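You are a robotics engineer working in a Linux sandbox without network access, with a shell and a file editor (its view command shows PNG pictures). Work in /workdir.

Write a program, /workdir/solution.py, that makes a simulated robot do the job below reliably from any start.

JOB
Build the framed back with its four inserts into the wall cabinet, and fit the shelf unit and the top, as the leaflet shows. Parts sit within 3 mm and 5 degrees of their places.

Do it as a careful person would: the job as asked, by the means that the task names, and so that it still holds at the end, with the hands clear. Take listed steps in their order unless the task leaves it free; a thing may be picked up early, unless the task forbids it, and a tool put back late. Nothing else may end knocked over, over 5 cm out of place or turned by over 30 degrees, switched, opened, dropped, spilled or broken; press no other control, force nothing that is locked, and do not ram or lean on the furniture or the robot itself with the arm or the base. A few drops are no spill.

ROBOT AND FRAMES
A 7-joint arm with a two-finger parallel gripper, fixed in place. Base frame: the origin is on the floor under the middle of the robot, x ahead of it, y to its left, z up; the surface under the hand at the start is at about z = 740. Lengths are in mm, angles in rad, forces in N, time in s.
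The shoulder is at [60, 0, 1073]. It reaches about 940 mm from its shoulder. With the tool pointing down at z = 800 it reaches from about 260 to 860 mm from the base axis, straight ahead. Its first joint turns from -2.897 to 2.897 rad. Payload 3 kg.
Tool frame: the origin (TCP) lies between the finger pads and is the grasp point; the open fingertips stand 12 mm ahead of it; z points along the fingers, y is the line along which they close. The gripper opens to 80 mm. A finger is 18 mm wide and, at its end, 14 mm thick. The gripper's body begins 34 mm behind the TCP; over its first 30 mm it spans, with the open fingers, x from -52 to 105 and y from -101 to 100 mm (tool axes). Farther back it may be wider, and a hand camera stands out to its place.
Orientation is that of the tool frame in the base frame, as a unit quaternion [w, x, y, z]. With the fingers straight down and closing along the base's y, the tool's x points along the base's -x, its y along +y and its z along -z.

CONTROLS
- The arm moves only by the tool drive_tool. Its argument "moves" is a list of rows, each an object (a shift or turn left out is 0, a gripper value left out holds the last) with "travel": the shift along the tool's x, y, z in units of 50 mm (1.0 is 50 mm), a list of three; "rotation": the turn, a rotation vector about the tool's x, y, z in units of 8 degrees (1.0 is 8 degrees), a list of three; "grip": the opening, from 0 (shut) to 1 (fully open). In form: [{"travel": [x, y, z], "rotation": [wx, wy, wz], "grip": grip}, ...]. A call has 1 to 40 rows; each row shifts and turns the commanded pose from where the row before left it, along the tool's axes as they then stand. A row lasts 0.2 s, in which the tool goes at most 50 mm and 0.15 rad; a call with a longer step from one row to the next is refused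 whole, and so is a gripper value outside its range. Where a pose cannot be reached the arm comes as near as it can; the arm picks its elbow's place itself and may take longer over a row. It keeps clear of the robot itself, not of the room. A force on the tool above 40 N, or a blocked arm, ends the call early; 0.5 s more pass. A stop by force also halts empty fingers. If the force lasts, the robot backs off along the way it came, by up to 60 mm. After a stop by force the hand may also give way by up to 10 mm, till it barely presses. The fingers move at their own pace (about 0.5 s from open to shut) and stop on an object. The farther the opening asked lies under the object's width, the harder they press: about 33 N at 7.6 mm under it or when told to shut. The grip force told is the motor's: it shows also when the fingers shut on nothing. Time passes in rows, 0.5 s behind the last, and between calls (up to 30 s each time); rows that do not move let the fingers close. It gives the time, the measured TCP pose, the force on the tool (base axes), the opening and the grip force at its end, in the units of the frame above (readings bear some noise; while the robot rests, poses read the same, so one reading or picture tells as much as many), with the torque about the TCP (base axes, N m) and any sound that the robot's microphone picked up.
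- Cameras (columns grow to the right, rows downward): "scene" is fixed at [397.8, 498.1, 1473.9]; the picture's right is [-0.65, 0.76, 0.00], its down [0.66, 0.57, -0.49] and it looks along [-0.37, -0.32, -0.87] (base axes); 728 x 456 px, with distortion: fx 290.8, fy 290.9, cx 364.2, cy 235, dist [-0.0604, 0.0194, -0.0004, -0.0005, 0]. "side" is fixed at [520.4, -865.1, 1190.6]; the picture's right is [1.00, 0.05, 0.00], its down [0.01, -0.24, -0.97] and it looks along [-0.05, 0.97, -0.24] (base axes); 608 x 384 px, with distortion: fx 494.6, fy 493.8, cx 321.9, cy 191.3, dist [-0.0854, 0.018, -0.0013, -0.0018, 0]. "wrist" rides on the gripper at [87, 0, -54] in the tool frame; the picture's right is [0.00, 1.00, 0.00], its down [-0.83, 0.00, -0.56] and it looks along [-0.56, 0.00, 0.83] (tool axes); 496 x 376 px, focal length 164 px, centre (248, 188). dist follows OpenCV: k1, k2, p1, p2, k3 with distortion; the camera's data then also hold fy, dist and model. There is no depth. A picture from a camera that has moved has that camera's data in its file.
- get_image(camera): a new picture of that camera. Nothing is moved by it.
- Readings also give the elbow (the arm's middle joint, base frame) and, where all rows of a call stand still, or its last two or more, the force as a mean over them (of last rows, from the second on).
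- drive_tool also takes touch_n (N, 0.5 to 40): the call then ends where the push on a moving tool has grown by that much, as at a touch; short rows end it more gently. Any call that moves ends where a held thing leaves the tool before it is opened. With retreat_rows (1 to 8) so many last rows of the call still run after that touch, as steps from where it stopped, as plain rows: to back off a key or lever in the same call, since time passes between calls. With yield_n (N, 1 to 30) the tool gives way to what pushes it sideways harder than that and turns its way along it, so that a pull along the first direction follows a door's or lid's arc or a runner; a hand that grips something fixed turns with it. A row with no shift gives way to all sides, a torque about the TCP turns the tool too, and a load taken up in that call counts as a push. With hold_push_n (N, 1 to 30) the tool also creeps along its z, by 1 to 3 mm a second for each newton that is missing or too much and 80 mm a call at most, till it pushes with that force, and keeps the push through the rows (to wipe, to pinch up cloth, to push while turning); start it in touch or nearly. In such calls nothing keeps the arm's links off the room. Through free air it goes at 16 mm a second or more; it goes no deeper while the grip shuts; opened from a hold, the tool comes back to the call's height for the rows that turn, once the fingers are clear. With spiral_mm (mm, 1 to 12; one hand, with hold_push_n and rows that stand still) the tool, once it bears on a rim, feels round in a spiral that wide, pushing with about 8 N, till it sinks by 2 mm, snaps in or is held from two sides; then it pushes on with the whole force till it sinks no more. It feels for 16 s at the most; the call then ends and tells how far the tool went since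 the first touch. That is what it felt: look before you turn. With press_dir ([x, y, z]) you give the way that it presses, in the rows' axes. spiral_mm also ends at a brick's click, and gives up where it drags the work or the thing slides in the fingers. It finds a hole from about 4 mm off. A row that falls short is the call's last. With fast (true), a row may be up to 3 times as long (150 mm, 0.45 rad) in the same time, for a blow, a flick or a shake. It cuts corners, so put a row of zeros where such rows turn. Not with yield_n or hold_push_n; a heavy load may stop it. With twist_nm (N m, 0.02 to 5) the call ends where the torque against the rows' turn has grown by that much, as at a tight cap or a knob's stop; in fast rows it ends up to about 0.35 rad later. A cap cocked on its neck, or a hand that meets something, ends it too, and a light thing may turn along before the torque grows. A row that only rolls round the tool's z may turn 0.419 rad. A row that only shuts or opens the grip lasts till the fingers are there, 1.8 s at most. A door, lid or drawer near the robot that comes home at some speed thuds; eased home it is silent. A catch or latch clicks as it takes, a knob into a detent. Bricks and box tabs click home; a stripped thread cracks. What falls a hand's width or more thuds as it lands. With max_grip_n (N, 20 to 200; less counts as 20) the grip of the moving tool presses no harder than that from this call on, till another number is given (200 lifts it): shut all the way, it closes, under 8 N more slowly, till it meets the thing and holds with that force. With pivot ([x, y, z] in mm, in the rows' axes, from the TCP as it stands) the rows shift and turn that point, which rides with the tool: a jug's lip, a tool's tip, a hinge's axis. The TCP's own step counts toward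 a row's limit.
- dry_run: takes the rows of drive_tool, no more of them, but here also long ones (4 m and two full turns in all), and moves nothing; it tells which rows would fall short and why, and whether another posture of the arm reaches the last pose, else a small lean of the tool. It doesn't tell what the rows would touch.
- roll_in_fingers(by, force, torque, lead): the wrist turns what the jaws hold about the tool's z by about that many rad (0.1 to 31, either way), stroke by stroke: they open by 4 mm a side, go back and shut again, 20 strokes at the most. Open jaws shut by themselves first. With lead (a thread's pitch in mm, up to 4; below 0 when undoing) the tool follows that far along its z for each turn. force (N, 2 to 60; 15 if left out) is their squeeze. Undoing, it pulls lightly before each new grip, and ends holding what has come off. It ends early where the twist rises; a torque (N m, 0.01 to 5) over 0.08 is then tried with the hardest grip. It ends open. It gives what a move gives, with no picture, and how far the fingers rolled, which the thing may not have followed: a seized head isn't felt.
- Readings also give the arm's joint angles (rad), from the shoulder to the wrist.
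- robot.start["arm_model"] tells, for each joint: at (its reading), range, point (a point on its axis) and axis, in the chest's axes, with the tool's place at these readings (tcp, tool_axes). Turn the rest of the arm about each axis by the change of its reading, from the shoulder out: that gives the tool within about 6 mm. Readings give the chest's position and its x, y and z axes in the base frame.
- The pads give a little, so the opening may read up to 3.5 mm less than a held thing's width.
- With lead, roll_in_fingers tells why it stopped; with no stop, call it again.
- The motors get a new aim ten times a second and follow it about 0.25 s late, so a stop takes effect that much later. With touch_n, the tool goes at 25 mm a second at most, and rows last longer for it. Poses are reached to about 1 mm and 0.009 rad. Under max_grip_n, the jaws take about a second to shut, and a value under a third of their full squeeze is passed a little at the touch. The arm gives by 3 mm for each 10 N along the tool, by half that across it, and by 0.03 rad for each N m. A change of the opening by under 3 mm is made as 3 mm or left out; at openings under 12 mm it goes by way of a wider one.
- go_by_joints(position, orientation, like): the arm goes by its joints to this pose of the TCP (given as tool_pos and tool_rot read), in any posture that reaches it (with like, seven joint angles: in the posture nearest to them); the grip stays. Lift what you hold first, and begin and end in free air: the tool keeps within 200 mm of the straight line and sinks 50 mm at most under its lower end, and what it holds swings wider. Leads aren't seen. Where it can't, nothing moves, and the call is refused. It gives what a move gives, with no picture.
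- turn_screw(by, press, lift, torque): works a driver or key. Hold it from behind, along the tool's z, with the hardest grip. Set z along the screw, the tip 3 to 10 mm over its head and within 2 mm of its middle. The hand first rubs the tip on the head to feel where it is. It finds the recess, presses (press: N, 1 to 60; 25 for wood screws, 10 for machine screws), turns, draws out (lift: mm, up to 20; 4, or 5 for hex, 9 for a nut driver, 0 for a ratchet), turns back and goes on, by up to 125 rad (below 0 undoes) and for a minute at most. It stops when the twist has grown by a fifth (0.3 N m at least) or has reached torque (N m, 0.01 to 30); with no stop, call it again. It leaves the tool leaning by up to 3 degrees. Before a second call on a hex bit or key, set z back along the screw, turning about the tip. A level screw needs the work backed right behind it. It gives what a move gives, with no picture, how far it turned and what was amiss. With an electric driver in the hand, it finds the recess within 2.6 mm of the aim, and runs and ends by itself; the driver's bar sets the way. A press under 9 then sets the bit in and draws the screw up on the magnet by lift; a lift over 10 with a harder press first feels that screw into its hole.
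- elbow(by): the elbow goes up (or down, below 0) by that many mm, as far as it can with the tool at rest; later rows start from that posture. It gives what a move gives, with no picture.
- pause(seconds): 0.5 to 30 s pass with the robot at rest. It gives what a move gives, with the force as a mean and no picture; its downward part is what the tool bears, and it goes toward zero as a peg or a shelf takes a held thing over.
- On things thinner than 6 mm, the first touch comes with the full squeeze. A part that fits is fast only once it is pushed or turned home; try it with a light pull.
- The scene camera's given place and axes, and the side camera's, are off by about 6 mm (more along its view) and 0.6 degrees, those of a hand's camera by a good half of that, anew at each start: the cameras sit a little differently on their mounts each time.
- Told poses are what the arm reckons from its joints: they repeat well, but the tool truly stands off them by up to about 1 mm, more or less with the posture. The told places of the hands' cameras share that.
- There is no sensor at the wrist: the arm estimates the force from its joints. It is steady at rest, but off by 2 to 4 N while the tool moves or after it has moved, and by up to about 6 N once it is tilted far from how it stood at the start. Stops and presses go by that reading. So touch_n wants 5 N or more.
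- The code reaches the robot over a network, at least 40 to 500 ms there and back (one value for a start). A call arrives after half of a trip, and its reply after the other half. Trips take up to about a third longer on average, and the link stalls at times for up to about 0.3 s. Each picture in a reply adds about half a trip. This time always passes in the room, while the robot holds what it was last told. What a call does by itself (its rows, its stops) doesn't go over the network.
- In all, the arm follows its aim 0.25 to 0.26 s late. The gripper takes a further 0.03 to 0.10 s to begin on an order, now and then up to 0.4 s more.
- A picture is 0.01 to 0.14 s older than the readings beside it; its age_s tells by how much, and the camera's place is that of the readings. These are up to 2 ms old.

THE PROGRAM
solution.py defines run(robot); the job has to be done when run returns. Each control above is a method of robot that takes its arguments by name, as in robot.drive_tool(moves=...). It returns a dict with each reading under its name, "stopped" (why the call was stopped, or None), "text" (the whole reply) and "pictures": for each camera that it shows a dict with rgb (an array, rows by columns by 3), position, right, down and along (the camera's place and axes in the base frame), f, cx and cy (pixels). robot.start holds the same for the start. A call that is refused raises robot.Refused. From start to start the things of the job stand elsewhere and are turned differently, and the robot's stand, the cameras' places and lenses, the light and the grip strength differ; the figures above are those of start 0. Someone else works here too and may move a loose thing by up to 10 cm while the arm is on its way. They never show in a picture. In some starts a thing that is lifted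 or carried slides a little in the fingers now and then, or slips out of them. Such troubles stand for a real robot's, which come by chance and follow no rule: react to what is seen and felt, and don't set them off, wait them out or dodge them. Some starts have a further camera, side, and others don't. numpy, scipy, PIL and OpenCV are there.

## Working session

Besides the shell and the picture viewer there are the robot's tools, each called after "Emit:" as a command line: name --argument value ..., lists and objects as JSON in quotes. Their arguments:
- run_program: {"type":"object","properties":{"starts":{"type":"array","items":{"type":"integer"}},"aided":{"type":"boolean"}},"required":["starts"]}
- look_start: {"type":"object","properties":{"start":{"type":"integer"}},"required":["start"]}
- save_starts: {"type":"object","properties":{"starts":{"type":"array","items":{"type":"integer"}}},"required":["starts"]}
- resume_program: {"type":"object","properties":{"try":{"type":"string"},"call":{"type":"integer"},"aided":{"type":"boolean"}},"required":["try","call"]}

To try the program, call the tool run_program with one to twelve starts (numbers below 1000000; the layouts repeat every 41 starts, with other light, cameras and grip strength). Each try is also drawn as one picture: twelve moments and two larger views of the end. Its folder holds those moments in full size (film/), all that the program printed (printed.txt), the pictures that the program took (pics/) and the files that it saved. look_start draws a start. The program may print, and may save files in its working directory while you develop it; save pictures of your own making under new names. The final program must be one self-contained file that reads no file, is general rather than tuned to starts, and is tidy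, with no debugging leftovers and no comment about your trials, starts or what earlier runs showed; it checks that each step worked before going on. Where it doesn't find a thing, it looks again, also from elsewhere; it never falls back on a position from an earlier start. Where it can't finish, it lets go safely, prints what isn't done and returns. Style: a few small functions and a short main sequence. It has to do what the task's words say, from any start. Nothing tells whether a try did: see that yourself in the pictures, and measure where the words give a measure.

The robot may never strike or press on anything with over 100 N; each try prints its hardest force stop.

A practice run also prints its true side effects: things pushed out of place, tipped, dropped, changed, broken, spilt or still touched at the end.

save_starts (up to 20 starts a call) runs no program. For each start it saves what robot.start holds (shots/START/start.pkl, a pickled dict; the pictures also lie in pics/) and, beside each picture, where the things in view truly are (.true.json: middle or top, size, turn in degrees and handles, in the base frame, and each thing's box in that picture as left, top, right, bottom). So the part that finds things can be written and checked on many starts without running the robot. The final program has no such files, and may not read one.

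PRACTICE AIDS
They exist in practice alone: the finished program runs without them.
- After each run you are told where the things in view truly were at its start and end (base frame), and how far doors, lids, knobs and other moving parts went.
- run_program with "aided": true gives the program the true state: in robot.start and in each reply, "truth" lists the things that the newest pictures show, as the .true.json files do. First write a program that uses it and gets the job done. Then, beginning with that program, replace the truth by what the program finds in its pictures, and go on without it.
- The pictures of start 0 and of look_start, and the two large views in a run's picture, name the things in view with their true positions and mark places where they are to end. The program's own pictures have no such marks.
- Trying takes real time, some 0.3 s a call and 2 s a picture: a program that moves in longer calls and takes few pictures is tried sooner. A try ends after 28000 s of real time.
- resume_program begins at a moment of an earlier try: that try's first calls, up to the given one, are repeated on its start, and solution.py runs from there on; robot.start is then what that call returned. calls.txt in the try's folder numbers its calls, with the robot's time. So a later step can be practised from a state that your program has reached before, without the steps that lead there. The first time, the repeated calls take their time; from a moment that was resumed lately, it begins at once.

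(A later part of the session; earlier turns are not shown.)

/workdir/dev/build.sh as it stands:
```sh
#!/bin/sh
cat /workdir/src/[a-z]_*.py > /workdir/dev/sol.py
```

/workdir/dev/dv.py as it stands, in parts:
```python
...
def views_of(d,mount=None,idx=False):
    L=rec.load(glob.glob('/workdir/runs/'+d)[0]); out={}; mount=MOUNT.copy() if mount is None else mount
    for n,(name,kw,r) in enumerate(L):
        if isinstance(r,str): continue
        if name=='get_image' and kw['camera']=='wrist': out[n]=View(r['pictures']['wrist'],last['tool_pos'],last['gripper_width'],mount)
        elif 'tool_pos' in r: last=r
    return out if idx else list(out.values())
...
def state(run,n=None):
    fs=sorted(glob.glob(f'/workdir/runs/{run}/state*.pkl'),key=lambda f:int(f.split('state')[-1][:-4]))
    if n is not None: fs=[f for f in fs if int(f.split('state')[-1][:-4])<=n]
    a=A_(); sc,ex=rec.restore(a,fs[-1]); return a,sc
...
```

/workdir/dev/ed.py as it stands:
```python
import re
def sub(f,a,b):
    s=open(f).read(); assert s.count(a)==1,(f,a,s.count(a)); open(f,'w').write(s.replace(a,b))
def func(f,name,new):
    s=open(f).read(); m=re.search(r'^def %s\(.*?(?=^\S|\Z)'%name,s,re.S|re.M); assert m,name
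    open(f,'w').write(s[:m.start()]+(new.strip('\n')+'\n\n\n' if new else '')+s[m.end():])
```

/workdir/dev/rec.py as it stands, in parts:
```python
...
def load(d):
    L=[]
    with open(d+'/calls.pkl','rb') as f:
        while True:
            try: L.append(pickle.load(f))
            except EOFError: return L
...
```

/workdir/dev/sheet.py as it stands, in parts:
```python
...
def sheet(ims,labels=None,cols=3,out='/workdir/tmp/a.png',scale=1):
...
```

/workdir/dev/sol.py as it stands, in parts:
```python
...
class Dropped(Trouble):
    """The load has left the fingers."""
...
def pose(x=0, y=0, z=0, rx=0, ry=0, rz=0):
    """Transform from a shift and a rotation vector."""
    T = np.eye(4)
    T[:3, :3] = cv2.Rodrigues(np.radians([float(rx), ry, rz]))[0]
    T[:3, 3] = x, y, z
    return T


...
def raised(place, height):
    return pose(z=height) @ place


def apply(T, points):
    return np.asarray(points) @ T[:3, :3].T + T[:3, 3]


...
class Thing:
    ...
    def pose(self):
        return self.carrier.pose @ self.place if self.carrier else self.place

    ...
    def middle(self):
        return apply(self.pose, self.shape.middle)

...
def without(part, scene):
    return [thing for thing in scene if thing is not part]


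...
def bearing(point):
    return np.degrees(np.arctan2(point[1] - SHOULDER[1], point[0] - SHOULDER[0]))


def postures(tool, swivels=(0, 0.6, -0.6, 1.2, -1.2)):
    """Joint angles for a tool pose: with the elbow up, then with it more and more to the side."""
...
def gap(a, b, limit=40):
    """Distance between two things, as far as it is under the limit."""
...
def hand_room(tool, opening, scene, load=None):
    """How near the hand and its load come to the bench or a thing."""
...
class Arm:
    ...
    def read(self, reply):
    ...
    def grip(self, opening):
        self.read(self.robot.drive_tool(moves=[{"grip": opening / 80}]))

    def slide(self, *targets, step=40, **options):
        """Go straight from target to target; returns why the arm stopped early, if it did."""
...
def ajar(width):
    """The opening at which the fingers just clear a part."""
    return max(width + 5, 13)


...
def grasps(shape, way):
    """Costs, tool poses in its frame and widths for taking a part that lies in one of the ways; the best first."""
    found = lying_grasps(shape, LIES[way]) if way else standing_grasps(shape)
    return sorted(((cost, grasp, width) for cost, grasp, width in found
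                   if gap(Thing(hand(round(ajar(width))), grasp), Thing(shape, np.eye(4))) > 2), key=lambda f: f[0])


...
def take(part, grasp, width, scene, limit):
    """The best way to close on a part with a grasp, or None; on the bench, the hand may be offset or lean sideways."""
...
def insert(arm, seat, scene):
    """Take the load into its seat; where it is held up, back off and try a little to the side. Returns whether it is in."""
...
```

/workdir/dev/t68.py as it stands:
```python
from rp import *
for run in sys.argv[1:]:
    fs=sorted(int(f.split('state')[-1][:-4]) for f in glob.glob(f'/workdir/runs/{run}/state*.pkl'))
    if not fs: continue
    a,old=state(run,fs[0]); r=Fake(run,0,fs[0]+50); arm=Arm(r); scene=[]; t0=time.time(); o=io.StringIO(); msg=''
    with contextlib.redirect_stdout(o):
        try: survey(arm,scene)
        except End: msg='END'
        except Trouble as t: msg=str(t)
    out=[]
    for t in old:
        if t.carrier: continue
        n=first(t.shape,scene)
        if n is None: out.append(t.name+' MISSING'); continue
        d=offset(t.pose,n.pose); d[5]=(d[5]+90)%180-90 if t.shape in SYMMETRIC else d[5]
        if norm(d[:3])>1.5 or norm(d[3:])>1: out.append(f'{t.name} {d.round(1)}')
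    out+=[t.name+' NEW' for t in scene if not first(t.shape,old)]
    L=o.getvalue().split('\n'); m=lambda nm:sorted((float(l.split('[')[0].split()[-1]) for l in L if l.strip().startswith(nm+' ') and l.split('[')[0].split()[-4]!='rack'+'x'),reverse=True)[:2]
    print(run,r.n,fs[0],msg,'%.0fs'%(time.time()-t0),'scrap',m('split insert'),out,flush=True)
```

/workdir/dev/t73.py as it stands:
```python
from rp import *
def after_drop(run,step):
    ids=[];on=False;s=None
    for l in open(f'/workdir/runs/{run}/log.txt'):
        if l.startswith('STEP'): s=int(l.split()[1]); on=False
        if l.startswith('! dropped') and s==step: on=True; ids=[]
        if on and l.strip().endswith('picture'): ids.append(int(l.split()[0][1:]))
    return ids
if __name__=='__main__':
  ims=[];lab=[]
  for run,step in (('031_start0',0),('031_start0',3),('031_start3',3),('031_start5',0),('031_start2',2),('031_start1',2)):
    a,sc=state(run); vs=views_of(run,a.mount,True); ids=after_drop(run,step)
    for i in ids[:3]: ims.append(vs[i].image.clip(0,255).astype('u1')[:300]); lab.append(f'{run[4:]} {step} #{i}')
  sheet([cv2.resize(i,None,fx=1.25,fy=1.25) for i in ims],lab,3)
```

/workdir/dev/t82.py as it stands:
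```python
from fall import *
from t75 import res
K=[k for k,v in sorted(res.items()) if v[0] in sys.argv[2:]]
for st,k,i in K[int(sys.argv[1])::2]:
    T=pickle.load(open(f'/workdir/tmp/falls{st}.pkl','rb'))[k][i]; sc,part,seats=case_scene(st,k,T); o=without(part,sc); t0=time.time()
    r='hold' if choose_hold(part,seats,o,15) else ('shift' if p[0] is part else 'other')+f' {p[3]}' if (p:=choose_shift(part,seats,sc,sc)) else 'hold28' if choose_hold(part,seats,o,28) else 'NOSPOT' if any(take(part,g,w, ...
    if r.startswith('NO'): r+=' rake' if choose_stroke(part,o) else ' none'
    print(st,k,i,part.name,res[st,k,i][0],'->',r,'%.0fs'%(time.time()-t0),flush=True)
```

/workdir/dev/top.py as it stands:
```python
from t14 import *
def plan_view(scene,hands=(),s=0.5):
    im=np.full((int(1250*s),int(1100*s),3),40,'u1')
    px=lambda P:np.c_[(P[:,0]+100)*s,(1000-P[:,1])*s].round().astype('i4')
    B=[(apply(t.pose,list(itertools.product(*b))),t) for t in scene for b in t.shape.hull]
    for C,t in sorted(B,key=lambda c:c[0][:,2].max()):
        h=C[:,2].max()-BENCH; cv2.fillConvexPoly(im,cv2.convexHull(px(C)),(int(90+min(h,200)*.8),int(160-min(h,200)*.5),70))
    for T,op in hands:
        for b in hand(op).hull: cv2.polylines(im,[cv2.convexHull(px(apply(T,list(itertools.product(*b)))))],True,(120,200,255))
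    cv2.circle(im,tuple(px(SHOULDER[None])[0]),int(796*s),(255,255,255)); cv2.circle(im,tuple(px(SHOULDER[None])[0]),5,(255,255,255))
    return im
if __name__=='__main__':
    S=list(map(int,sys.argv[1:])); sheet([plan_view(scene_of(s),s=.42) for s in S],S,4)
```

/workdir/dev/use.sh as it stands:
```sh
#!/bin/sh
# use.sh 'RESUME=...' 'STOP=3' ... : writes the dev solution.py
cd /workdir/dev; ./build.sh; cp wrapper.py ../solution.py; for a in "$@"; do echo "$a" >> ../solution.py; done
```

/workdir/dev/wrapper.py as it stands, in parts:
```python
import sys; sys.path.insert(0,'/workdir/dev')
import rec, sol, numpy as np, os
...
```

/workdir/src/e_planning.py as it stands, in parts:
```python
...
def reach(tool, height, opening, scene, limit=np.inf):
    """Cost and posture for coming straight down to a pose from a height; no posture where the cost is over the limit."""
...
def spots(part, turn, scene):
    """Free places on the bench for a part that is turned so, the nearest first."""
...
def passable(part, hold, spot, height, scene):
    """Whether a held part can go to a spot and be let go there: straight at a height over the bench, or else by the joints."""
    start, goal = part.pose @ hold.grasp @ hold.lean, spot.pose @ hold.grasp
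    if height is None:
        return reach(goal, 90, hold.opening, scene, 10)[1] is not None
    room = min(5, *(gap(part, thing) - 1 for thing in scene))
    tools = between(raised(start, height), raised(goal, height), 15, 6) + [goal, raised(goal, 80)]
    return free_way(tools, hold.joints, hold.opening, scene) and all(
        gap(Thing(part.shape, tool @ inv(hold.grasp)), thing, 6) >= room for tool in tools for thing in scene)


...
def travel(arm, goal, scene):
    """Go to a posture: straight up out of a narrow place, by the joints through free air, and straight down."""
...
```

```bash
cd /workdir/src && cat > /tmp/e10.py <<'EOF'
import sys; sys.path.insert(0,'/workdir/dev')
from ed import *
sub('e_planning.py','reach(goal, 90, hold.opening, scene, 10)[1]','reach(goal, 90, hold.opening, scene, 15)[1]')
sub('../dev/wrapper.py','''            else:
                way=''','''            elif kind=='lay':
                S=[s for s in sol.itertools.islice(sol.spots(arm.home,np.eye(4),scene),400) if min(sol.gap(s,t,60) for t in scene)>45]; dice.shuffle(S)
                for s in S:
                    tool=sol.raised(s.pose,10)@sol.pose(rx=dice.choice([-14,14]))@sol.inv(arm.load.place); q=sol.reach(tool,100,45,scene,6)[1]
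                    if q is not None: sol.travel(arm,q,scene); arm.slide(tool,step=20); break
                load,arm.load=arm.load,None; arm.grip(45); arm.slide(sol.raised(arm.aim,80)); arm.grip(0); arm.load=load; raise sol.Dropped()
            else:
                way=''')
EOF
python3 /tmp/e10.py && cd ../dev && ./build.sh && (timeout 560 python3 t82.py 0 NOSPOT > ../tmp/o1.txt 2>&1 & timeout 560 python3 t82.py 1 NOSPOT > ../tmp/o2.txt 2>&1; wait); cat ../tmp/o1.txt ../tmp/o2.txt; timeout 300 python3 t68.py 031_start0 031_start2 2>&1 | tail -30
```

```text
0 4 0 insert NOSPOT -> shift None 1s
4 2 0 stile NOSPOT -> shift None 1s
13 1 0 stile NOSPOT -> shift None 1s
23 0 0 bottom rail NOSPOT -> shift None 44s
34 4 0 insert NOSPOT -> shift None 1s
4 1 0 stile NOSPOT -> shift None 5s
8 4 0 insert NOSPOT -> shift None 1s
14 4 0 insert NOSPOT -> shift None 1s
24 2 0 stile NOSPOT -> shift 50 5s
35 4 0 insert NOSPOT -> shift None 1s
031_start0 28 28  15s scrap [1.17, 0.85] []
031_start2 28 28  14s scrap [1.3] []
```

```bash
cd /workdir && grep -h '^real' runs/031*/log.txt runs/028*/log.txt; mkdir -p bak/src_run032 && cp src/*.py bak/src_run032/ && dev/use.sh 'GYM=lambda s:{6:[("insert","lay"),("muntin","lay"),("stile","low")],7:[("muntin","lay"),("insert","lay"),("middle","lay")],8:[("stile","lay"),("insert","lay"),("muntin","low")],9:[("insert","lay"),("stile","low"),("shelf","swing")]}[s]' && tail -3 solution.py
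```

```text
real 752 s, waiting 386 s, 266 calls
real 504 s, waiting 354 s, 298 calls
real 478 s, waiting 275 s, 228 calls
real 317 s, waiting 246 s, 202 calls
real 877 s, waiting 691 s, 557 calls
real 628 s, waiting 417 s, 356 calls
real 1221 s, waiting 975 s, 543 calls
real 1223 s, waiting 983 s, 556 calls
real 549 s, waiting 170 s, 113 calls
real 776 s, waiting 545 s, 292 calls
real 379 s, waiting 211 s, 138 calls
real 1238 s, waiting 1017 s, 544 calls
real 683 s, waiting 444 s, 301 calls
real 1162 s, waiting 891 s, 553 calls
real 1327 s, waiting 1091 s, 568 calls
real 1382 s, waiting 1131 s, 557 calls
real 1939 s, waiting 1714 s, 711 calls
real 1389 s, waiting 1152 s, 544 calls
    finally: sol.install,sol.survey,sol.fetch,sol.choose_part,sol.build=install,survey,fetch,choose,build
def run(robot): rec.wrap(main,robot)
GYM=lambda s:{6:[("insert","lay"),("muntin","lay"),("stile","low")],7:[("muntin","lay"),("insert","lay"),("middle","lay")],8:[("stile","lay"),("insert","lay"),("muntin","low")],9:[("insert","lay"),("stile","low"),("shelf","swing")]}[s]
```

Emit:
run_program --starts '[6,7,8,9]' --aided true

```text
start 6: the program ran to its end; ended at 771 s after 360 calls; force stops 0; side effects: none; picture: runs/032_start6/film.png
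truly, at the start (base frame, mm): 
truly, at the end (base frame, mm): 
rake muntin [ 76.48 784.   764.49] [-75.   0.   0.]
! found again muntin [ -1.29   2.03  45.84   0.19 178.52  -3.42] [ 0.02 -1.    0.04]
! measured muntin [ -0.34   0.68  46.08   0.96 179.87  -0.34] [ 0.01 -1.    0.  ]
! FAIL muntin the muntin cannot be picked up
! practice drop low
! dropped stile at [238.33 715.69 901.67] home [228.35 725.07 827.64]
! found again stile [  7.16 198.38   1.68  90.21   2.98   3.02] [-0.  1.  0.]
! measured stile [  7.22 198.55   1.41  90.21   3.     3.01] [-0.  1.  0.]
! FAIL stile the hand cannot get at the stile
! stopped
real 576 s, waiting 382 s, 360 calls

start 7: the program ran to its end; ended at 534 s after 325 calls; force stops 0; side effects: none; picture: runs/032_start7/film.png
truly, at the start (base frame, mm): 
truly, at the end (base frame, mm): 
/workdir/dev/sol.py:380: RuntimeWarning: Mean of empty slice.
  top, bottom = evidence[:, upper].mean(1), evidence[:, ~upper].mean(1)
  ret = um.true_divide(
2.05  68.92   0.14 178.06  -1.27] [ 0.  1. -0.]
! measured insert [-31.21  -0.94   0.68  -0.61  -2.14  -0.05] [-0.  1. -0.]
! stood up insert 3
! found again insert [   0.32    7.48    1.88   -2.75    0.08 -172.39] [-0.99  0.13  0.03]
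! measured insert [  -0.59    7.48   -0.17   -0.34    1.22 -171.75] [-0.99  0.14  0.  ]
! stood up insert 0
! OK insert
! practice drop lay
! dropped middle rail at [ 54.44 759.5  843.69] home [312.64 590.95 756.87]
! found again middle rail [   0.99    5.65   13.08    0.11  -21.9  -178.61] [ 0. -0.  1.]
! OK middle
! stopped
real 393 s, waiting 307 s, 325 calls

start 8: the program ran to its end; ended at 621 s after 316 calls; force stops 0; side effects: none; picture: runs/032_start8/film.png
truly, at the start (base frame, mm): 
truly, at the end (base frame, mm): wall cabinet carcass middle [384.0, 296.0, 847.0], turned -46.0 degrees; long rail middle [268.0, 464.0, 755.0], turned 42.0 degrees; long rail middle [247.0, 591.0, 755.0], turned 43.0 degrees; tenoned rail middle [248.0, 523.0, 754.0], turned 39.0 degrees; long stile middle [154.0, 581.0, 828.0], turned 135.0 degrees; short muntin middle [86.0, 498.0, 796.0], turned -45.0 degrees; long stile middle [193.0, 620.0, 828.0], turned -45.0 degrees; short muntin middle [116.0, 543.0, 785.0], turned -45.0 degrees; cherry insert middle [624.0, 170.0, 777.0], turned -45.0 degrees; cherry insert middle [588.0, 133.0, 777.0], turned -45.0 degrees; cherry insert middle [553.0, 98.0, 777.0], turned -45.0 degrees; cherry insert middle [518.0, 62.0, 777.0], turned -45.0 degrees; shelf unit middle [697.0, 234.0, 788.0], turned -25.0 degrees; cabinet top board middle [528.0, 443.0, 759.0], turned -45.0 degrees
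/workdir/dev/sol.py:380: RuntimeWarning: Mean of empty slice.
  top, bottom = evidence[:, upper].mean(1), evidence[:, ~upper].mean(1)
  ret = um.true_divide(
7 103.94   0.13   0.19] [ 0.  1. -0.]
! measured insert [  2.02  59.    50.36 103.98  -0.03   0.47] [ 0.  1. -0.]
! stood up insert 2
! found again insert [-1.18  1.76 -0.47  0.19  1.02 -0.78] [-1.   -0.02 -0.02]
! measured insert [   0.84    1.59   68.41   -1.27 -179.21   -0.38] [ 1.   -0.02  0.01]
! stood up insert 0
! OK insert
! practice drop low
! dropped muntin at [ 84.66 497.13 857.28] home [ 77.26 504.78 784.28]
! found again muntin [ 172.36  605.87    2.59   -6.28  128.89 -120.23] [ 0.   -1.   -0.07]
! FAIL muntin the muntin is not found
! stopped
real 528 s, waiting 389 s, 316 calls

start 9: the program ran to its end; ended at 936 s after 394 calls; force stops 0; side effects: none; picture: runs/032_start9/film.png
truly, at the start (base frame, mm): 
truly, at the end (base frame, mm): 
86    0.2 ] [-0.1   1.   -0.01]
! measured stile [  0.19   0.84 -36.7    0.04  -0.16  -0.69] [-0.03 -1.    0.  ]
! rake stile [ 61.14 773.61 764.1 ] [75.  0.  0.]
! found again stile [ 0.36 -1.   33.97 -0.1  -0.09  4.54] [-0.11 -0.99 -0.  ]
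! measured stile [ 0.56  0.03 33.81  0.16  0.03  0.83] [-0.05 -1.    0.  ]
! FAIL stile the stile cannot be picked up
! practice drop swing
! dropped shelf unit at [ 623.14  273.31 1000.88] home [663.8  260.41 787.05]
! found again shelf unit [-46.65   4.31   0.56  -0.02  -0.04  36.33] [ 0. -0.  1.]
! OK shelf
! stopped
real 772 s, waiting 481 s, 394 calls
```

```bash
cd /workdir; for s in 6 7 8 9; do echo "=== $s"; grep -E '^(STEP|!|   hold|   shift|   slip|   RETRY|   gripped|   far fit|   near fit|   end)' runs/032_start$s/log.txt | sed 's/  */ /g' | cut -c1-150; done
```

```text
=== 6
STEP 0 insert
 hold insert 3.3 [ 45. 0. -46. 0. 0. 0.] [0. 0. 0. 0. 0. 0.]
 far fit 0.85 [-0.37 0.05 0.13 -0.2 -0.08 0.05]
 near fit 0.72 [ 0.01 -0.06 0.19 -0.06 -0.06 -0.05]
 gripped 4.4 [ 0.38 -0.16 0.53 0.06 -0.07 0.02]
! practice drop lay
! dropped insert at [532.6 561.66 863.3 ] home [658.66 273.47 777.22]
! found again insert [ 6.38 -48.93 49.21 6.54 -137.56 -107.45] [-0. 1. 0.]
! measured insert [ 6.39 -49.16 49.22 6.65 -137.51 -107.47] [-0. 1. 0.]
! FAIL insert the hand cannot get at the insert
STEP 1 muntin
 hold muntin 16.5 [ -0. 0. -60. 37.42 0. -176.07] [0. 0. 0. 0. 0. 0.]
 far fit 0.77 [ 0.37 0.06 0.08 -0.04 -0.13 -0.1 ]
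 near fit 0.85 [-0.1 -0.14 0.1 -0.05 0.04 0.04]
 gripped 11.9 [ 0.47 0.23 -0.21 0.07 0.2 0.15]
! practice drop lay
! dropped muntin at [ 42.56 766.41 869.22] home [112.96 610.06 785.01]
! found again muntin [ -22.48 -63.85 64.35 -102.04 25.01 -20.01] [-0.11 -0.99 -0.03]
! measured muntin [-23.01 -64.16 62.46 27.25 123.89 97.72] [ 0.05 1. -0. ]
! rake muntin [ 14.49 744.24 764.91] [64.95 37.5 0. ]
! found again muntin [ -0.91 2.57 35.14 0.76 -2.82 179.4 ] [-0.04 -1. -0.03]
! measured muntin [ 0.14 -0.36 35.3 -0.67 0.49 177.81] [-0.01 -1. 0. ]
! rake muntin [ 77.28 781.03 764.44] [-75. 0. 0.]
! found again muntin [ -1.26 2.48 45.24 -1.59 178.39 -4.97] [ 0.03 -1. 0.05]
! measured muntin [ -0.36 0.36 -34.4 -0.22 0.08 -0.01] [-0.01 -1. -0. ]
! rake muntin [ 3.71 781.05 764.36] [75. 0. 0.]
! found again muntin [ 0.32 -0.32 34.4 0.42 -0.18 0.36] [-0.02 -1. 0.01]
! measured muntin [ 0.07 -0.27 34.53 -0.16 -0.28 1.1 ] [-0.03 -1. -0.01]
! rake muntin [ 77.26 782.24 764.75] [-75. 0. 0.]
! found again muntin [ -0.44 0.49 43.88 1.9 179.01 -1.89] [ 0.01 -1. 0.03]
! measured muntin [ -0.33 0.65 -35.68 -0.04 0.1 -1.14] [-0.01 -1. -0.01]
! rake muntin [ 4.09 783.38 764.31] [75. 0. 0.]
! found again muntin [ 1.25 -1.54 34.08 1.63 -0.32 -177.92] [ 0.05 1. -0.01]
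! measured muntin [ 0.51 -0.41 34.46 0.33 -0.46 0.33] [-0.02 -1. -0. ]
! rake muntin [ 76.48 784. 764.49] [-75. 0. 0.]
! found again muntin [ -1.29 2.03 45.84 0.19 178.52 -3.42] [ 0.02 -1. 0.04]
! measured muntin [ -0.34 0.68 46.08 0.96 179.87 -0.34] [ 0.01 -1. 0. ]
! FAIL muntin the muntin cannot be picked up
STEP 2 stile
 hold stile 5.5 [ 12. 0. -143. 0. -12. 0.] [0. 0. 0. 0. 0. 0.]
 far fit 0.82 [-0.04 0.67 0.39 -0.08 0.07 -0.02]
 near fit 0.77 [ 0.13 -0.08 -0.16 -0.03 0.02 0.04]
 gripped 11.9 [-0.15 -0.35 -0.31 -0.08 -0.15 -0.02]
! practice drop low
! dropped stile at [238.33 715.69 901.67] home [228.35 725.07 827.64]
! found again stile [ 7.16 198.38 1.68 90.21 2.98 3.02] [-0. 1. 0.]
! measured stile [ 7.22 198.55 1.41 90.21 3. 3.01] [-0. 1. 0.]
! FAIL stile the hand cannot get at the stile
! stopped
=== 7
STEP 0 muntin
 hold muntin 17.8 [ -0. 0. -54. 0. -12. 0.] [0. 0. 0. 0. 0. 0.]
! FAIL muntin the arm finds no free way
STEP 1 insert
 hold insert 0.5 [ 15. 0. -46. 0. 0. 0.] [0. 0. 0. 0. 0. 0.]
 far fit 0.77 [ 0.44 0.35 0.57 0.02 -0.07 -0.22]
 near fit 0.74 [ 0.08 -0.07 -0.01 -0. -0.1 0.06]
 gripped 4.3 [ 0.03 0.6 0.16 0.16 -0. 0.17]
! practice drop lay
! dropped insert at [424.5 280.53 863.76] home [623.71 168.54 780.15]
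! found again insert [-0.09 12.51 37.44 74.46 -0.49 -0.03] [0. 1. 0.03]
! measured insert [ -0.6 -54.36 54.35 0.16 142.2 109.98] [ 0. 1. -0.01]
! rake insert [435.22 292.57 761.13] [-64.95 37.5 0. ]
! found again insert [-34.1 -2.05 68.92 0.14 178.06 -1.27] [ 0. 1. -0.]
! measured insert [-31.21 -0.94 0.68 -0.61 -2.14 -0.05] [-0. 1. -0.]
 hold insert 0.6 [-35.5 13.74 -34.5 85.58 32.85 32.85] [0. 0. 0. 0. 0. 0.]
 far fit 0.86 [ 2.45 -0.36 0.65 -0. -0.06 -0.01]
 near fit 0.82 [ 0.03 -0.35 -0.09 -0.02 -0.03 -0. ]
 gripped 67.6 [-0.12 0.35 0.53 -0.02 0.08 -0.01]
 end [-0.14 -0.74 0.85 -0.37 -0.07 0.01] left 0.9
! stood up insert 3
 hold insert 6.1 [-39.5 0. -61. 0. 42. 0. ] [0. 0. 0. 0. 0. 0.]
 far fit 0.50 [-0.3 -2.07 2.13 0.2 -0.06 -0.06]
 near fit 0.36 [ 0.17 0.09 -0.05 0.02 -0. -0.02]
! found again insert [ 0.32 7.48 1.88 -2.75 0.08 -172.39] [-0.99 0.13 0.03]
! measured insert [ -0.59 7.48 -0.17 -0.34 1.22 -171.75] [-0.99 0.14 0. ]
 hold insert 6.1 [ 39.5 0. -61. -64.51 -0. 168.04] [0. 0. 0. 0. 0. 0.]
 far fit 0.80 [ 0.59 0.5 1.99 1.41 -0.18 -0.09]
 near fit 0.84 [ 0.37 -0.16 -0.59 -0.03 0.03 -0.05]
 gripped 4.3 [ 0.16 -0.17 -0.3 -0.13 -0.17 -0.22]
 slip [-26. -12.] 0.05 nan -0.15
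 slip [-10. -5.] 0.02 nan -0.17
 end [-0.25 -0.28 4.22 -0.13 0.07 -0.14] left 4.3
 RETRY
 end [-1.55 -0.73 -1.21 0.02 0.2 -0.06] left -1.0
! stood up insert 0
 hold insert 0.5 [ 15. 0. -46. 0. 0. 0.] [0. 0. 0. 0. 0. 0.]
 far fit 0.61 [ 2.08 -0.33 0.93 -0.02 -0.03 0.09]
 near fit 0.66 [ 0.19 -0.04 -0.07 -0.07 0.04 0.01]
 gripped 4.3 [ 0.33 -0.03 0.11 -0.13 -0.16 -0.3 ]
 slip [-1. 0.8] 0.75 0.24 -0.00
 slip [-2. 1.6] 0.75 0.38 -0.00
 end [-0.11 -0.71 -0.06 -0.46 0.21 -0.06] left 0.2
! OK insert
STEP 2 middle
 hold middle rail 13.0 [ 75. 0. -18. -0. -0. -180.] [0. 1.5 0. 0. 0. 0. ]
 far fit 0.83 [ 0.01 0.9 0.71 -0. 0.06 0.14]
 near fit 0.75 [-0.21 0.1 0.47 0.01 -0.03 0.06]
 gripped 12.1 [ 0.13 0.24 -0.21 0.02 -0.1 -0.1 ]
! practice drop lay
! dropped middle rail at [ 54.44 759.5 843.69] home [312.64 590.95 756.87]
! found again middle rail [ 0.99 5.65 13.08 0.11 -21.9 -178.61] [ 0. -0. 1.]
 hold middle rail 1.8 [ -0. 0. -25. -0. -0. -180.] [0. 0. 0. 0. 0. 0.]
 far fit 0.82 [ 0.31 -0.83 2.04 0.04 0.01 0.1 ]
 near fit 0.80 [ 0.01 -0.16 0.33 0.03 -0.01 0.04]
 gripped 11.5 [ 0.23 -0.26 -0.01 -0.28 0.02 -0.16]
 end [-0.02 0.82 0.5 0.11 -0.11 0.06] left 0.7
! OK middle
! stopped
=== 8
STEP 0 stile
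 hold stile 5.0 [ 12. 0. -143. 0. -12. 0.] [0. 0. 0. 0. 0. 0.]
 far fit 0.72 [0.24 0.16 0.63 0.02 0.03 0.03]
 near fit 0.74 [ 0.22 0.36 0.04 -0.01 -0.01 -0.05]
 gripped 11.9 [0.35 0.83 0.05 0.1 0.19 0.18]
! practice drop lay
! dropped stile at [206.08 761.51 910.05] home [192.44 619.58 827.58]
! found again stile [ -9.96 -140.82 153.7 -112.88 -22.39 -19.54] [ 0.42 -0.89 -0.18]
! measured stile [-0.14 9.61 84.5 66.04 -3.02 -2.7 ] [-0. 0.98 0.17]
 hold stile -1.0 [ -0. 11.34 -101. 37.5 -37.5 84.22] [0. 0. 0. 0. 0. 0.]
 far fit 0.85 [ 0.1 -0.03 -0.57 -0. 0.18 0.03]
 near fit 0.92 [ 0.2 -0.3 0.17 -0.02 -0.01 -0. ]
 gripped 27.6 [ 0.77 0.15 0.13 0.11 -0.2 0.06]
 end [-0.4 0.45 1.34 -0.2 0.31 -0.11] left 1.4
! stood up stile 0
 hold stile 5.0 [ 12. 0. -143. 0. -12. 0.] [0. 0. 0. 0. 0. 0.]
 far fit 0.73 [-0.64 0.31 0.1 -0.01 -0.02 0.3 ]
 near fit 0.74 [ 0.47 0.01 -0.16 0.01 -0. -0.13]
 gripped 11.9 [ 0.07 0.16 -1.37 0.17 0.06 0.21]
 slip [-0.5 -0.2] 0.53 0.49 -0.00
 slip [-0.25 -0.2 ] 0.52 0.48 +0.00
 end [ 0.13 0.37 0.11 -0.19 -0.09 -0.09] left 0.2
! OK stile
STEP 1 insert
 hold insert 3.3 [ -0. 0. -46. 0. -12. 0.] [0. 0. 0. 0. 0. 0.]
 far fit 0.91 [ 0.13 -0. 0.14 -0.1 -0.1 -0.19]
 near fit 0.73 [ 0.2 -0.08 0.14 -0.02 -0.07 0.04]
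 gripped 4.2 [-0.53 0.5 -0.08 0.1 0.01 -0.15]
! practice drop lay
! dropped insert at [615.2 595.29 864.06] home [623.21 168.71 776.51]
! found again insert [ 2.18 59.1 50.57 103.94 0.13 0.19] [ 0. 1. -0.]
! measured insert [ 2.02 59. 50.36 103.98 -0.03 0.47] [ 0. 1. -0.]
 hold insert 20.1 [ 49.5 13.74 -34.5 -39.46 -102.8 102.8 ] [0. 0. 0. 0. 0. 0.]
 far fit 0.97 [ 0.07 0.49 0.49 -0. -0.19 0.02]
 near fit 0.97 [-0.16 -0.4 -0.01 0. -0.01 0.02]
 gripped 67.5 [-0.24 -0.07 0.01 -0.1 -0.1 0.12]
 end [-0.05 -0.21 0.46 -0.46 0.03 -0.06] left 0.5
! stood up insert 2
 hold insert 10.3 [ 39.5 0. -8. -0. -138. -0. ] [0. 0. 0. 0. 0. 0.]
 far fit 0.47 [-0.46 0.62 0.24 -0. 0.03 -0.02]
! found again insert [-1.18 1.76 -0.47 0.19 1.02 -0.78] [-1. -0.02 -0.02]
! measured insert [ 0.84 1.59 68.41 -1.27 -179.21 -0.38] [ 1. -0.02 0.01]
 hold insert 9.2 [-39.5 0. -61. 0. 42. 0. ] [0. 0. 0. 0. 0. 0.]
 far fit 0.82 [ 0.35 -0.04 -0.14 0.09 -0. 0.15]
 near fit 0.80 [ 0.05 -0.14 -0.07 -0.1 -0.01 0.14]
 gripped 4.2 [ 0.3 -0.06 0. -0.07 -0.25 -0.07]
 slip [-26. -12.] 0.03 nan -0.65
 slip [-10. -5.] 0.03 nan -0.52
 end [ 0.48 0.05 0.8 -0.12 -0.08 -0.07] left 0.9
! stood up insert 0
 hold insert 3.1 [ -0. 0. -46. -18.82 -0. -179.01] [0. 0. 0. 0. 0. 0.]
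 far fit 0.88 [ 0.13 -0.15 0.31 -0.06 0.08 -0.18]
 near fit 0.73 [-0.16 -0.02 -0.04 -0.03 0.03 0.01]
 gripped 4.2 [-0.07 -0.11 -0.29 0.21 -0.04 0.04]
 slip [0.75 0.8 ] 0.64 0.76 +0.00
 slip [0.5 0.6] 0.64 0.85 +0.00
 end [-0.4 -0.09 0.01 0.01 -0.03 -0.15] left 0.0
! OK insert
STEP 2 muntin
 hold muntin 15.0 [ -0. 0. -54. 37.42 0. -176.07] [0. 0. 0. 0. 0. 0.]
 far fit 0.76 [-0.54 -0.47 -0.42 0.06 -0.22 -0.27]
 near fit 0.84 [ 0.29 -0.07 0.02 -0.04 -0.11 0.05]
 gripped 11.9 [-0.07 0.25 -0.06 0.29 0.13 0.01]
! practice drop low
! dropped muntin at [ 84.66 497.13 857.28] home [ 77.26 504.78 784.28]
! found again muntin [ 172.36 605.87 2.59 -6.28 128.89 -120.23] [ 0. -1. -0.07]
! FAIL muntin the muntin is not found
! stopped
=== 9
STEP 0 insert
 hold insert 3.3 [ -0. 0. -46. 0. -12. 0.] [0. 0. 0. 0. 0. 0.]
 far fit 0.82 [ 0.34 -0.23 -0.1 -0.11 -0.12 0.1 ]
 near fit 0.67 [ 0.15 0.04 0.29 -0.04 -0.07 -0.02]
 gripped 4.3 [-0.7 0.02 0.42 0.1 0.05 -0.07]
! practice drop lay
! dropped insert at [745.36 460.31 863.2 ] home [588.16 203.98 776.36]
! found again insert [ 0.36 -9.23 34.2 1.74 -102.27 -146.06] [0.01 0.99 0.1 ]
! measured insert [ 0.13 -9.41 33.83 2.1 -103.09 -145.64] [0. 1. 0.09]
! rake insert [708.22 456.49 762.14] [-64.95 37.5 0. ]
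! found again insert [ 101.74 1.27 6.37 0.45 -175.16 -7.07] [-0. 1. -0.01]
! measured insert [ 101.95 0.01 5.83 0.4 -175.02 -8.08] [-0. 1. -0.]
! FAIL insert the hand cannot get at the insert
STEP 1 stile
 hold stile 5.9 [ 12. 0. -143. 0. -12. 0.] [0. 0. 0. 0. 0. 0.]
 far fit 0.84 [ 0.43 0.07 0.69 0.07 0.05 -0.01]
 near fit 0.77 [ 0.15 0.1 -0.11 -0.01 -0.02 -0.07]
 gripped 11.9 [-0.29 0.36 0.66 0.14 0.11 -0.32]
! practice drop low
! dropped stile at [154.46 656.05 901.25] home [157.42 654.81 827.27]
! found again stile [ 59.87 174.8 2.04 89.62 -11.74 -22.16] [-0.12 0.99 0.01]
! measured stile [ -0.87 20.49 1.37 -88.27 19.05 -14.96] [-0.05 -1. -0. ]
! rake stile [247.15 703.24 764.84] [-37.5 64.95 0. ]
! found again stile [-29.52 1.81 -1.52 -0.04 -0.08 4.24] [-0.12 -0.99 -0. ]
! measured stile [-29.11 2.2 -1.77 0.06 0.05 -0.59] [-0.04 -1. 0. ]
! rake stile [211.04 769.48 764.13] [-75. 0. 0.]
! found again stile [ -0.45 0.28 -32.01 0.06 0.02 4.2 ] [-0.11 -0.99 0. ]
! measured stile [ -0.26 0.66 133.86 179.88 0.92 0.18] [-0.05 1. 0. ]
! rake stile [137.3 770.67 764.42] [-75. 0. 0.]
! found again stile [ -1.3 -0. 33.33 0.89 -0.1 -18.4 ] [-0.36 0.93 -0.01]
! measured stile [-0.18 -0.57 32.94 0.09 0.06 0.65] [-0.04 1. -0. ]
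! rake stile [ 63.61 770.96 764.15] [75. 0. 0.]
! found again stile [ 0.56 1.79 132.36 179.8 -4.87 0.04] [-0.09 -1. -0. ]
! measured stile [ 0.39 0.37 132.17 179.95 -0.56 0.31] [-0.04 -1. -0. ]
! rake stile [136.89 772.13 764.56] [-75. 0. 0.]
! found again stile [ 0.01 -0.8 129.09 -179.26 -4.86 0.2 ] [-0.1 1. -0.01]
! measured stile [ 0.19 0.84 -36.7 0.04 -0.16 -0.69] [-0.03 -1. 0. ]
! rake stile [ 61.14 773.61 764.1 ] [75. 0. 0.]
! found again stile [ 0.36 -1. 33.97 -0.1 -0.09 4.54] [-0.11 -0.99 -0. ]
! measured stile [ 0.56 0.03 33.81 0.16 0.03 0.83] [-0.05 -1. 0. ]
! FAIL stile the stile cannot be picked up
STEP 2 shelf
 hold shelf unit 0.3 [ 67. 18. -88. -0. 0. -90.] [0. 0. 0. 0. 0. 0.]
 far fit 0.89 [-0.07 -0.05 0.14 -0.02 0.12 0. ]
 near fit 0.87 [ 0.02 0.09 -0.12 -0.01 0.02 0.06]
 gripped 9.9 [-0.17 -0.4 -0.11 0.06 0.02 0.14]
! practice drop swing
! dropped shelf unit at [ 623.14 273.31 1000.88] home [663.8 260.41 787.05]
! found again shelf unit [-46.65 4.31 0.56 -0.02 -0.04 36.33] [ 0. -0. 1.]
 hold shelf unit 12.6 [ 67. 32. -92. 28.19 -28.19 86.76] [0. 1.5 0. 0. 0. 0. ]
 far fit 0.77 [-0.48 -0.66 -0.47 -0.09 0.13 -0.27]
 near fit 0.79 [ 0.04 0.02 -0.09 -0.01 0.03 -0.04]
 gripped 9.9 [-0.11 0.04 0.46 -0.11 0.09 0.16]
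 end [ 0.33 0.66 -0.23 -0.23 -0.12 -0.26] left 0.1
! OK shelf
! stopped
```

```bash
cd /workdir/dev && cat t71.py; cat > t85.py <<'EOF'
from rp import *
ims=[];lab=[]
for run in sys.argv[1:]:
    L=open(f'/workdir/runs/{run}/log.txt').read().split('\n')
    for i,l in enumerate(L):
        if l.startswith('! FAIL'):
            n=int(L[i+1].split()[-1]); a,sc=state(run,n); ims.append(plan_view(sc,s=.5)); lab.append(f'{run} {n} {l[7:]}')
            for t in sc:
                if lie(t.pose) and t.shape in GRIPS:
                    o=without(t,sc); G=grasps(t.shape,lie(t.pose))
                    print(run,n,t.name,t.middle.round(),'bearing %.0f r %.0f'%(bearing(t.middle),norm((t.middle-SHOULDER)[:2])),'low %.1f'%(apply(t.pose,t.shape.points)[:,2].min()-BENCH),'grasps',len(G),'room',sorted([round(float(hand_room(t.pose@g,ajar(w),o)),1) for c,g,w in G])[-5:],'reach',sum(len(list(postures(t.pose@g)))>0 for c,g,w in G),'takes',sum(bool(take(t,g,w,o,28)) for c,g,w in G))
sheet(ims,lab,3)
EOF
python3 t85.py 032_start6 032_start7 032_start9
```

```text
from rp import *
ims=[];lab=[]
for run in sys.argv[1:]:
    L=open(f'/workdir/runs/{run}/log.txt').read().split('\n')
    for i,l in enumerate(L):
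        if l.startswith('! FAIL'):
            n=int(L[i+1].split()[-1]); a,sc=state(run,n); name=l.split()[2]
            im=plan_view(sc,s=.6)[30:680,40:660].copy()
            for t in sc:
                if lie(t.pose) and t.shape is not LEAFLET: cv2.circle(im,(int((t.middle[0]+100)*.6-40),int((1000-t.middle[1])*.6-30)),8,(255,255,0),2)
            ims.append(im); lab.append(f'{run[4:]} {n} {name}')
sheet(ims,lab,4)
032_start6 80 insert [545. 556. 742.] bearing 49 r 738 low 0.3 grasps 52 room [-4.3, -3.8, -3.8, -3.0, -2.9] reach 36 takes 0
032_start6 323 insert [545. 556. 742.] bearing 49 r 738 low 0.3 grasps 52 room [-4.3, -3.8, -3.8, -3.0, -2.9] reach 36 takes 0
032_start6 323 muntin [  4. 785. 746.] bearing 94 r 787 low -0.2 grasps 40 room [2.2, 2.2, 2.3, 2.3, 2.3] reach 26 takes 11
032_start6 360 insert [545. 556. 742.] bearing 49 r 738 low 0.3 grasps 52 room [-4.3, -3.8, -3.8, -3.0, -2.9] reach 36 takes 0
032_start6 360 muntin [  4. 785. 746.] bearing 94 r 787 low -0.2 grasps 40 room [2.2, 2.2, 2.3, 2.3, 2.3] reach 26 takes 11
032_start6 360 stile [318. 797. 746.] bearing 72 r 838 low 0.1 grasps 64 room [2.5, 2.5, 2.5, 2.5, 2.5] reach 21 takes 0
032_start9 99 insert [797. 438. 742.] bearing 31 r 857 low -0.1 grasps 52 room [1.0, 1.1, 1.1, 1.1, 1.1] reach 0 takes 0
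032_start9 336 insert [797. 438. 742.] bearing 31 r 857 low -0.1 grasps 52 room [1.0, 1.1, 1.1, 1.1, 1.1] reach 0 takes 0
032_start9 336 stile [133. 775. 746.] bearing 85 r 778 low -1.3 grasps 64 room [0.7, 0.7, 0.7, 0.8, 0.8] reach 39 takes 29
```

View /workdir/tmp/a.png

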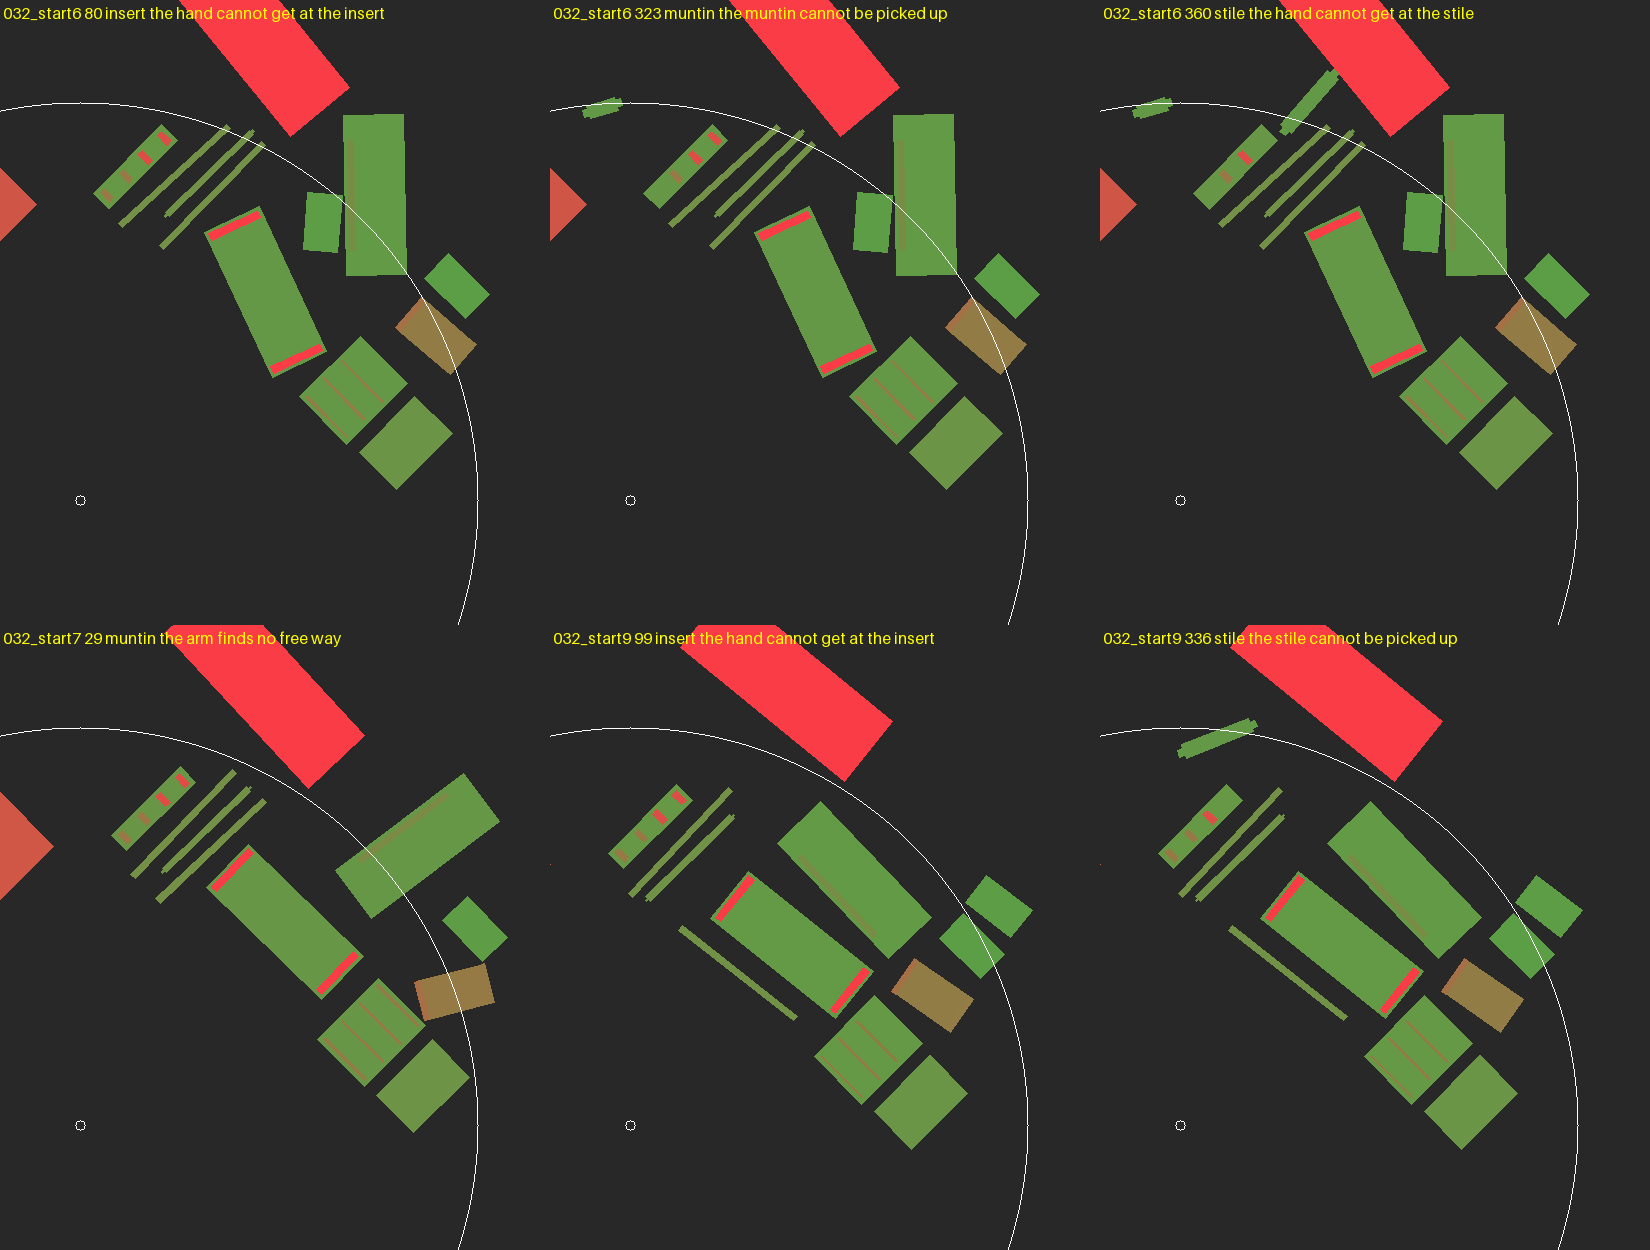

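```bash
cd /workdir/dev && cat > t86.py <<'EOF'
from rp import *
from t73 import after_drop
ims=[];lab=[]
for run,step,ks in (('032_start9',0,(0,1,3,7,10,14)),('032_start8',2,(0,1,2))):
    a,sc=state(run); vs=views_of(run,a.mount,True); ids=after_drop(run,step); print(ids)
    for k in ks:
        if k<len(ids): ims.append(vs[ids[k]].image.clip(0,255).astype('u1')[:300]); lab.append(f'{run[4:]} {step} #{ids[k]}')
sheet([cv2.resize(i,None,fx=1.25,fy=1.25) for i in ims],lab,3)
EOF
python3 t86.py; grep -n -A14 'practice drop lay' ../runs/032_start9/log.txt | head -5;  grep -E 'insert|crack|watch' ../runs/032_start9/log.txt | sed -n '8,60p' | cut -c1-140
```

```text
[49, 52, 55, 58, 61, 64, 67, 70, 73, 81, 84, 87, 90, 93, 96, 99]
[292, 295, 298, 301, 304, 307, 310, 313, 316]
55:! practice drop lay
56-   travel 39 3 [0, 0]
57-  #40 go_by t=76.8 p=[563.7, 194.6, 1200.2] F=[-0.2, 0.3, 0.0] T=[-0.02, 0.08, -0.05] w=4.3 
58-  #41 go_by t=79.5 p=[743.4, 458.7, 894.1] F=[1.2, 0.5, -0.2] T=[-0.03, 0.19, 0.13] w=4.3 
59-  #42 drive t=81.2 p=[742.1, 458.4, 794.1] F=[1.4, 0.7, 1.2] T=[-0.02, 0.09, 0.23] w=4.3 
    insert 4 0.7 1.59 [726. 441. 745.] [0.01 0.99 0.1 ]
    crack [0.57 0.04]
    insert 4 0.7 1.59 [726. 441. 745.] [0.01 0.99 0.1 ]
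    crack [0.57 0.04]
    insert 4 0.69 1.58 [726. 441. 746.] [0.01 0.99 0.1 ]
! found again insert [   0.36   -9.23   34.2     1.74 -102.27 -146.06] [0.01 0.99 0.1 ]
    crack [0.87 0.04]
    insert 4 0.67 1.55 [726. 441. 745.] [0.   1.   0.09]
    crack [0.87 0.04]
    insert 4 0.67 1.54 [726. 441. 745.] [0.   1.   0.09]
    crack [0.87 0.04]
    insert 4 0.66 1.54 [726. 441. 745.] [0.   1.   0.09]
    crack [0.87 0.04]
    insert 4 0.66 1.54 [726. 441. 745.] [0.   1.   0.09]
    crack [0.87 0.04]
    insert 4 0.66 1.54 [726. 441. 745.] [0.   1.   0.09]
    crack [0.87 0.04]
    insert 4 0.66 1.54 [726. 441. 745.] [0.   1.   0.09]
    crack [0.87 0.04]
    insert 4 0.66 1.54 [726. 441. 745.] [0.   1.   0.09]
    crack [0.87 0.04]
    insert 4 0.66 1.54 [726. 441. 745.] [0.   1.   0.09]
    crack [0.87 0.04]
    insert 4 0.66 1.54 [726. 441. 745.] [0.   1.   0.09]
    crack [0.87 0.04]
    insert 4 0.65 1.36 [726. 441. 744.] [0. 1. 0.]
! measured insert [   0.13   -9.41   33.83    2.1  -103.09 -145.64] [0.   1.   0.09]
   watch [('carcass', 0.76), ('top', 0.95), ('shelf unit', 0.92), ('bottom rail', 0.94)]
! rake insert [708.22 456.49 762.14] [-64.95  37.5    0.  ]
   watch [('carcass', 0.77), ('top', 0.96), ('shelf unit', 0.87), ('bottom rail', 0.93)]
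    crack [0.55 0.04]
    insert 4 0.77 1.66 [796. 438. 743.] [-0.    1.   -0.01]
! found again insert [ 101.74    1.27    6.37    0.45 -175.16   -7.07] [-0.    1.   -0.01]
    crack [0.55 0.04]
    insert 4 0.75 1.68 [797. 439. 742.] [-0.  1. -0.]
! measured insert [ 101.95    0.01    5.83    0.4  -175.02   -8.08] [-0.  1. -0.]
   watch [('carcass', 0.8), ('top', 0.95), ('shelf unit', 0.93), ('bottom rail', 0.9)]
! FAIL insert the hand cannot get at the insert
   watch [('carcass', 0.65), ('top', 0.72), ('top rail', 0.72)]
   watch [('carcass', 0.74), ('top', 0.79), ('bottom rail', 0.86), ('middle rail', 0.84), ('top rail', 0.89)]
   watch [('carcass', 0.67), ('top', 0.84), ('bottom rail', 0.87), ('middle rail', 0.84), ('top rail', 0.9)]
   watch [('carcass', 0.68), ('top', 0.81), ('bottom rail', 0.83), ('middle rail', 0.85), ('top rail', 0.92)]
   watch [('carcass', 0.69), ('top', 0.81), ('bottom rail', 0.83), ('middle rail', 0.89), ('top rail', 0.91)]
   watch [('carcass', 0.76), ('top', 0.79), ('bottom rail', 0.86), ('middle rail', 0.84), ('top rail', 0.9)]
   watch [('carcass', 0.72), ('top', 0.76), ('bottom rail', 0.89), ('middle rail', 0.83), ('top rail', 0.89)]
   watch [('carcass', 0.69), ('top', 0.82), ('bottom rail', 0.88), ('middle rail', 0.9), ('top rail', 0.87)]
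   watch [('carcass', 0.73), ('top', 0.8), ('middle rail', 0.9), ('top rail', 0.9)]
   watch [('carcass', 0.67), ('top', 0.81), ('bottom rail', 0.87), ('middle rail', 0.89), ('top rail', 0.87)]
   watch [('carcass', 0.69), ('top', 0.78), ('bottom rail', 0.88), ('middle rail', 0.85), ('top rail', 0.87)]
   watch [('carcass', 0.69), ('top', 0.81), ('bottom rail', 0.88), ('middle rail', 0.9), ('top rail', 0.86)]
   watch [('carcass', 0.7), ('top', 0.8), ('middle rail', 0.87), ('top rail', 0.91)]
   watch [('carcass', 0.69), ('top', 0.79), ('bottom rail', 0.9), ('middle rail', 0.89), ('top rail', 0.87)]
   watch [('carcass', 0.92), ('top', 0.87), ('shelf unit', 0.89)]
```

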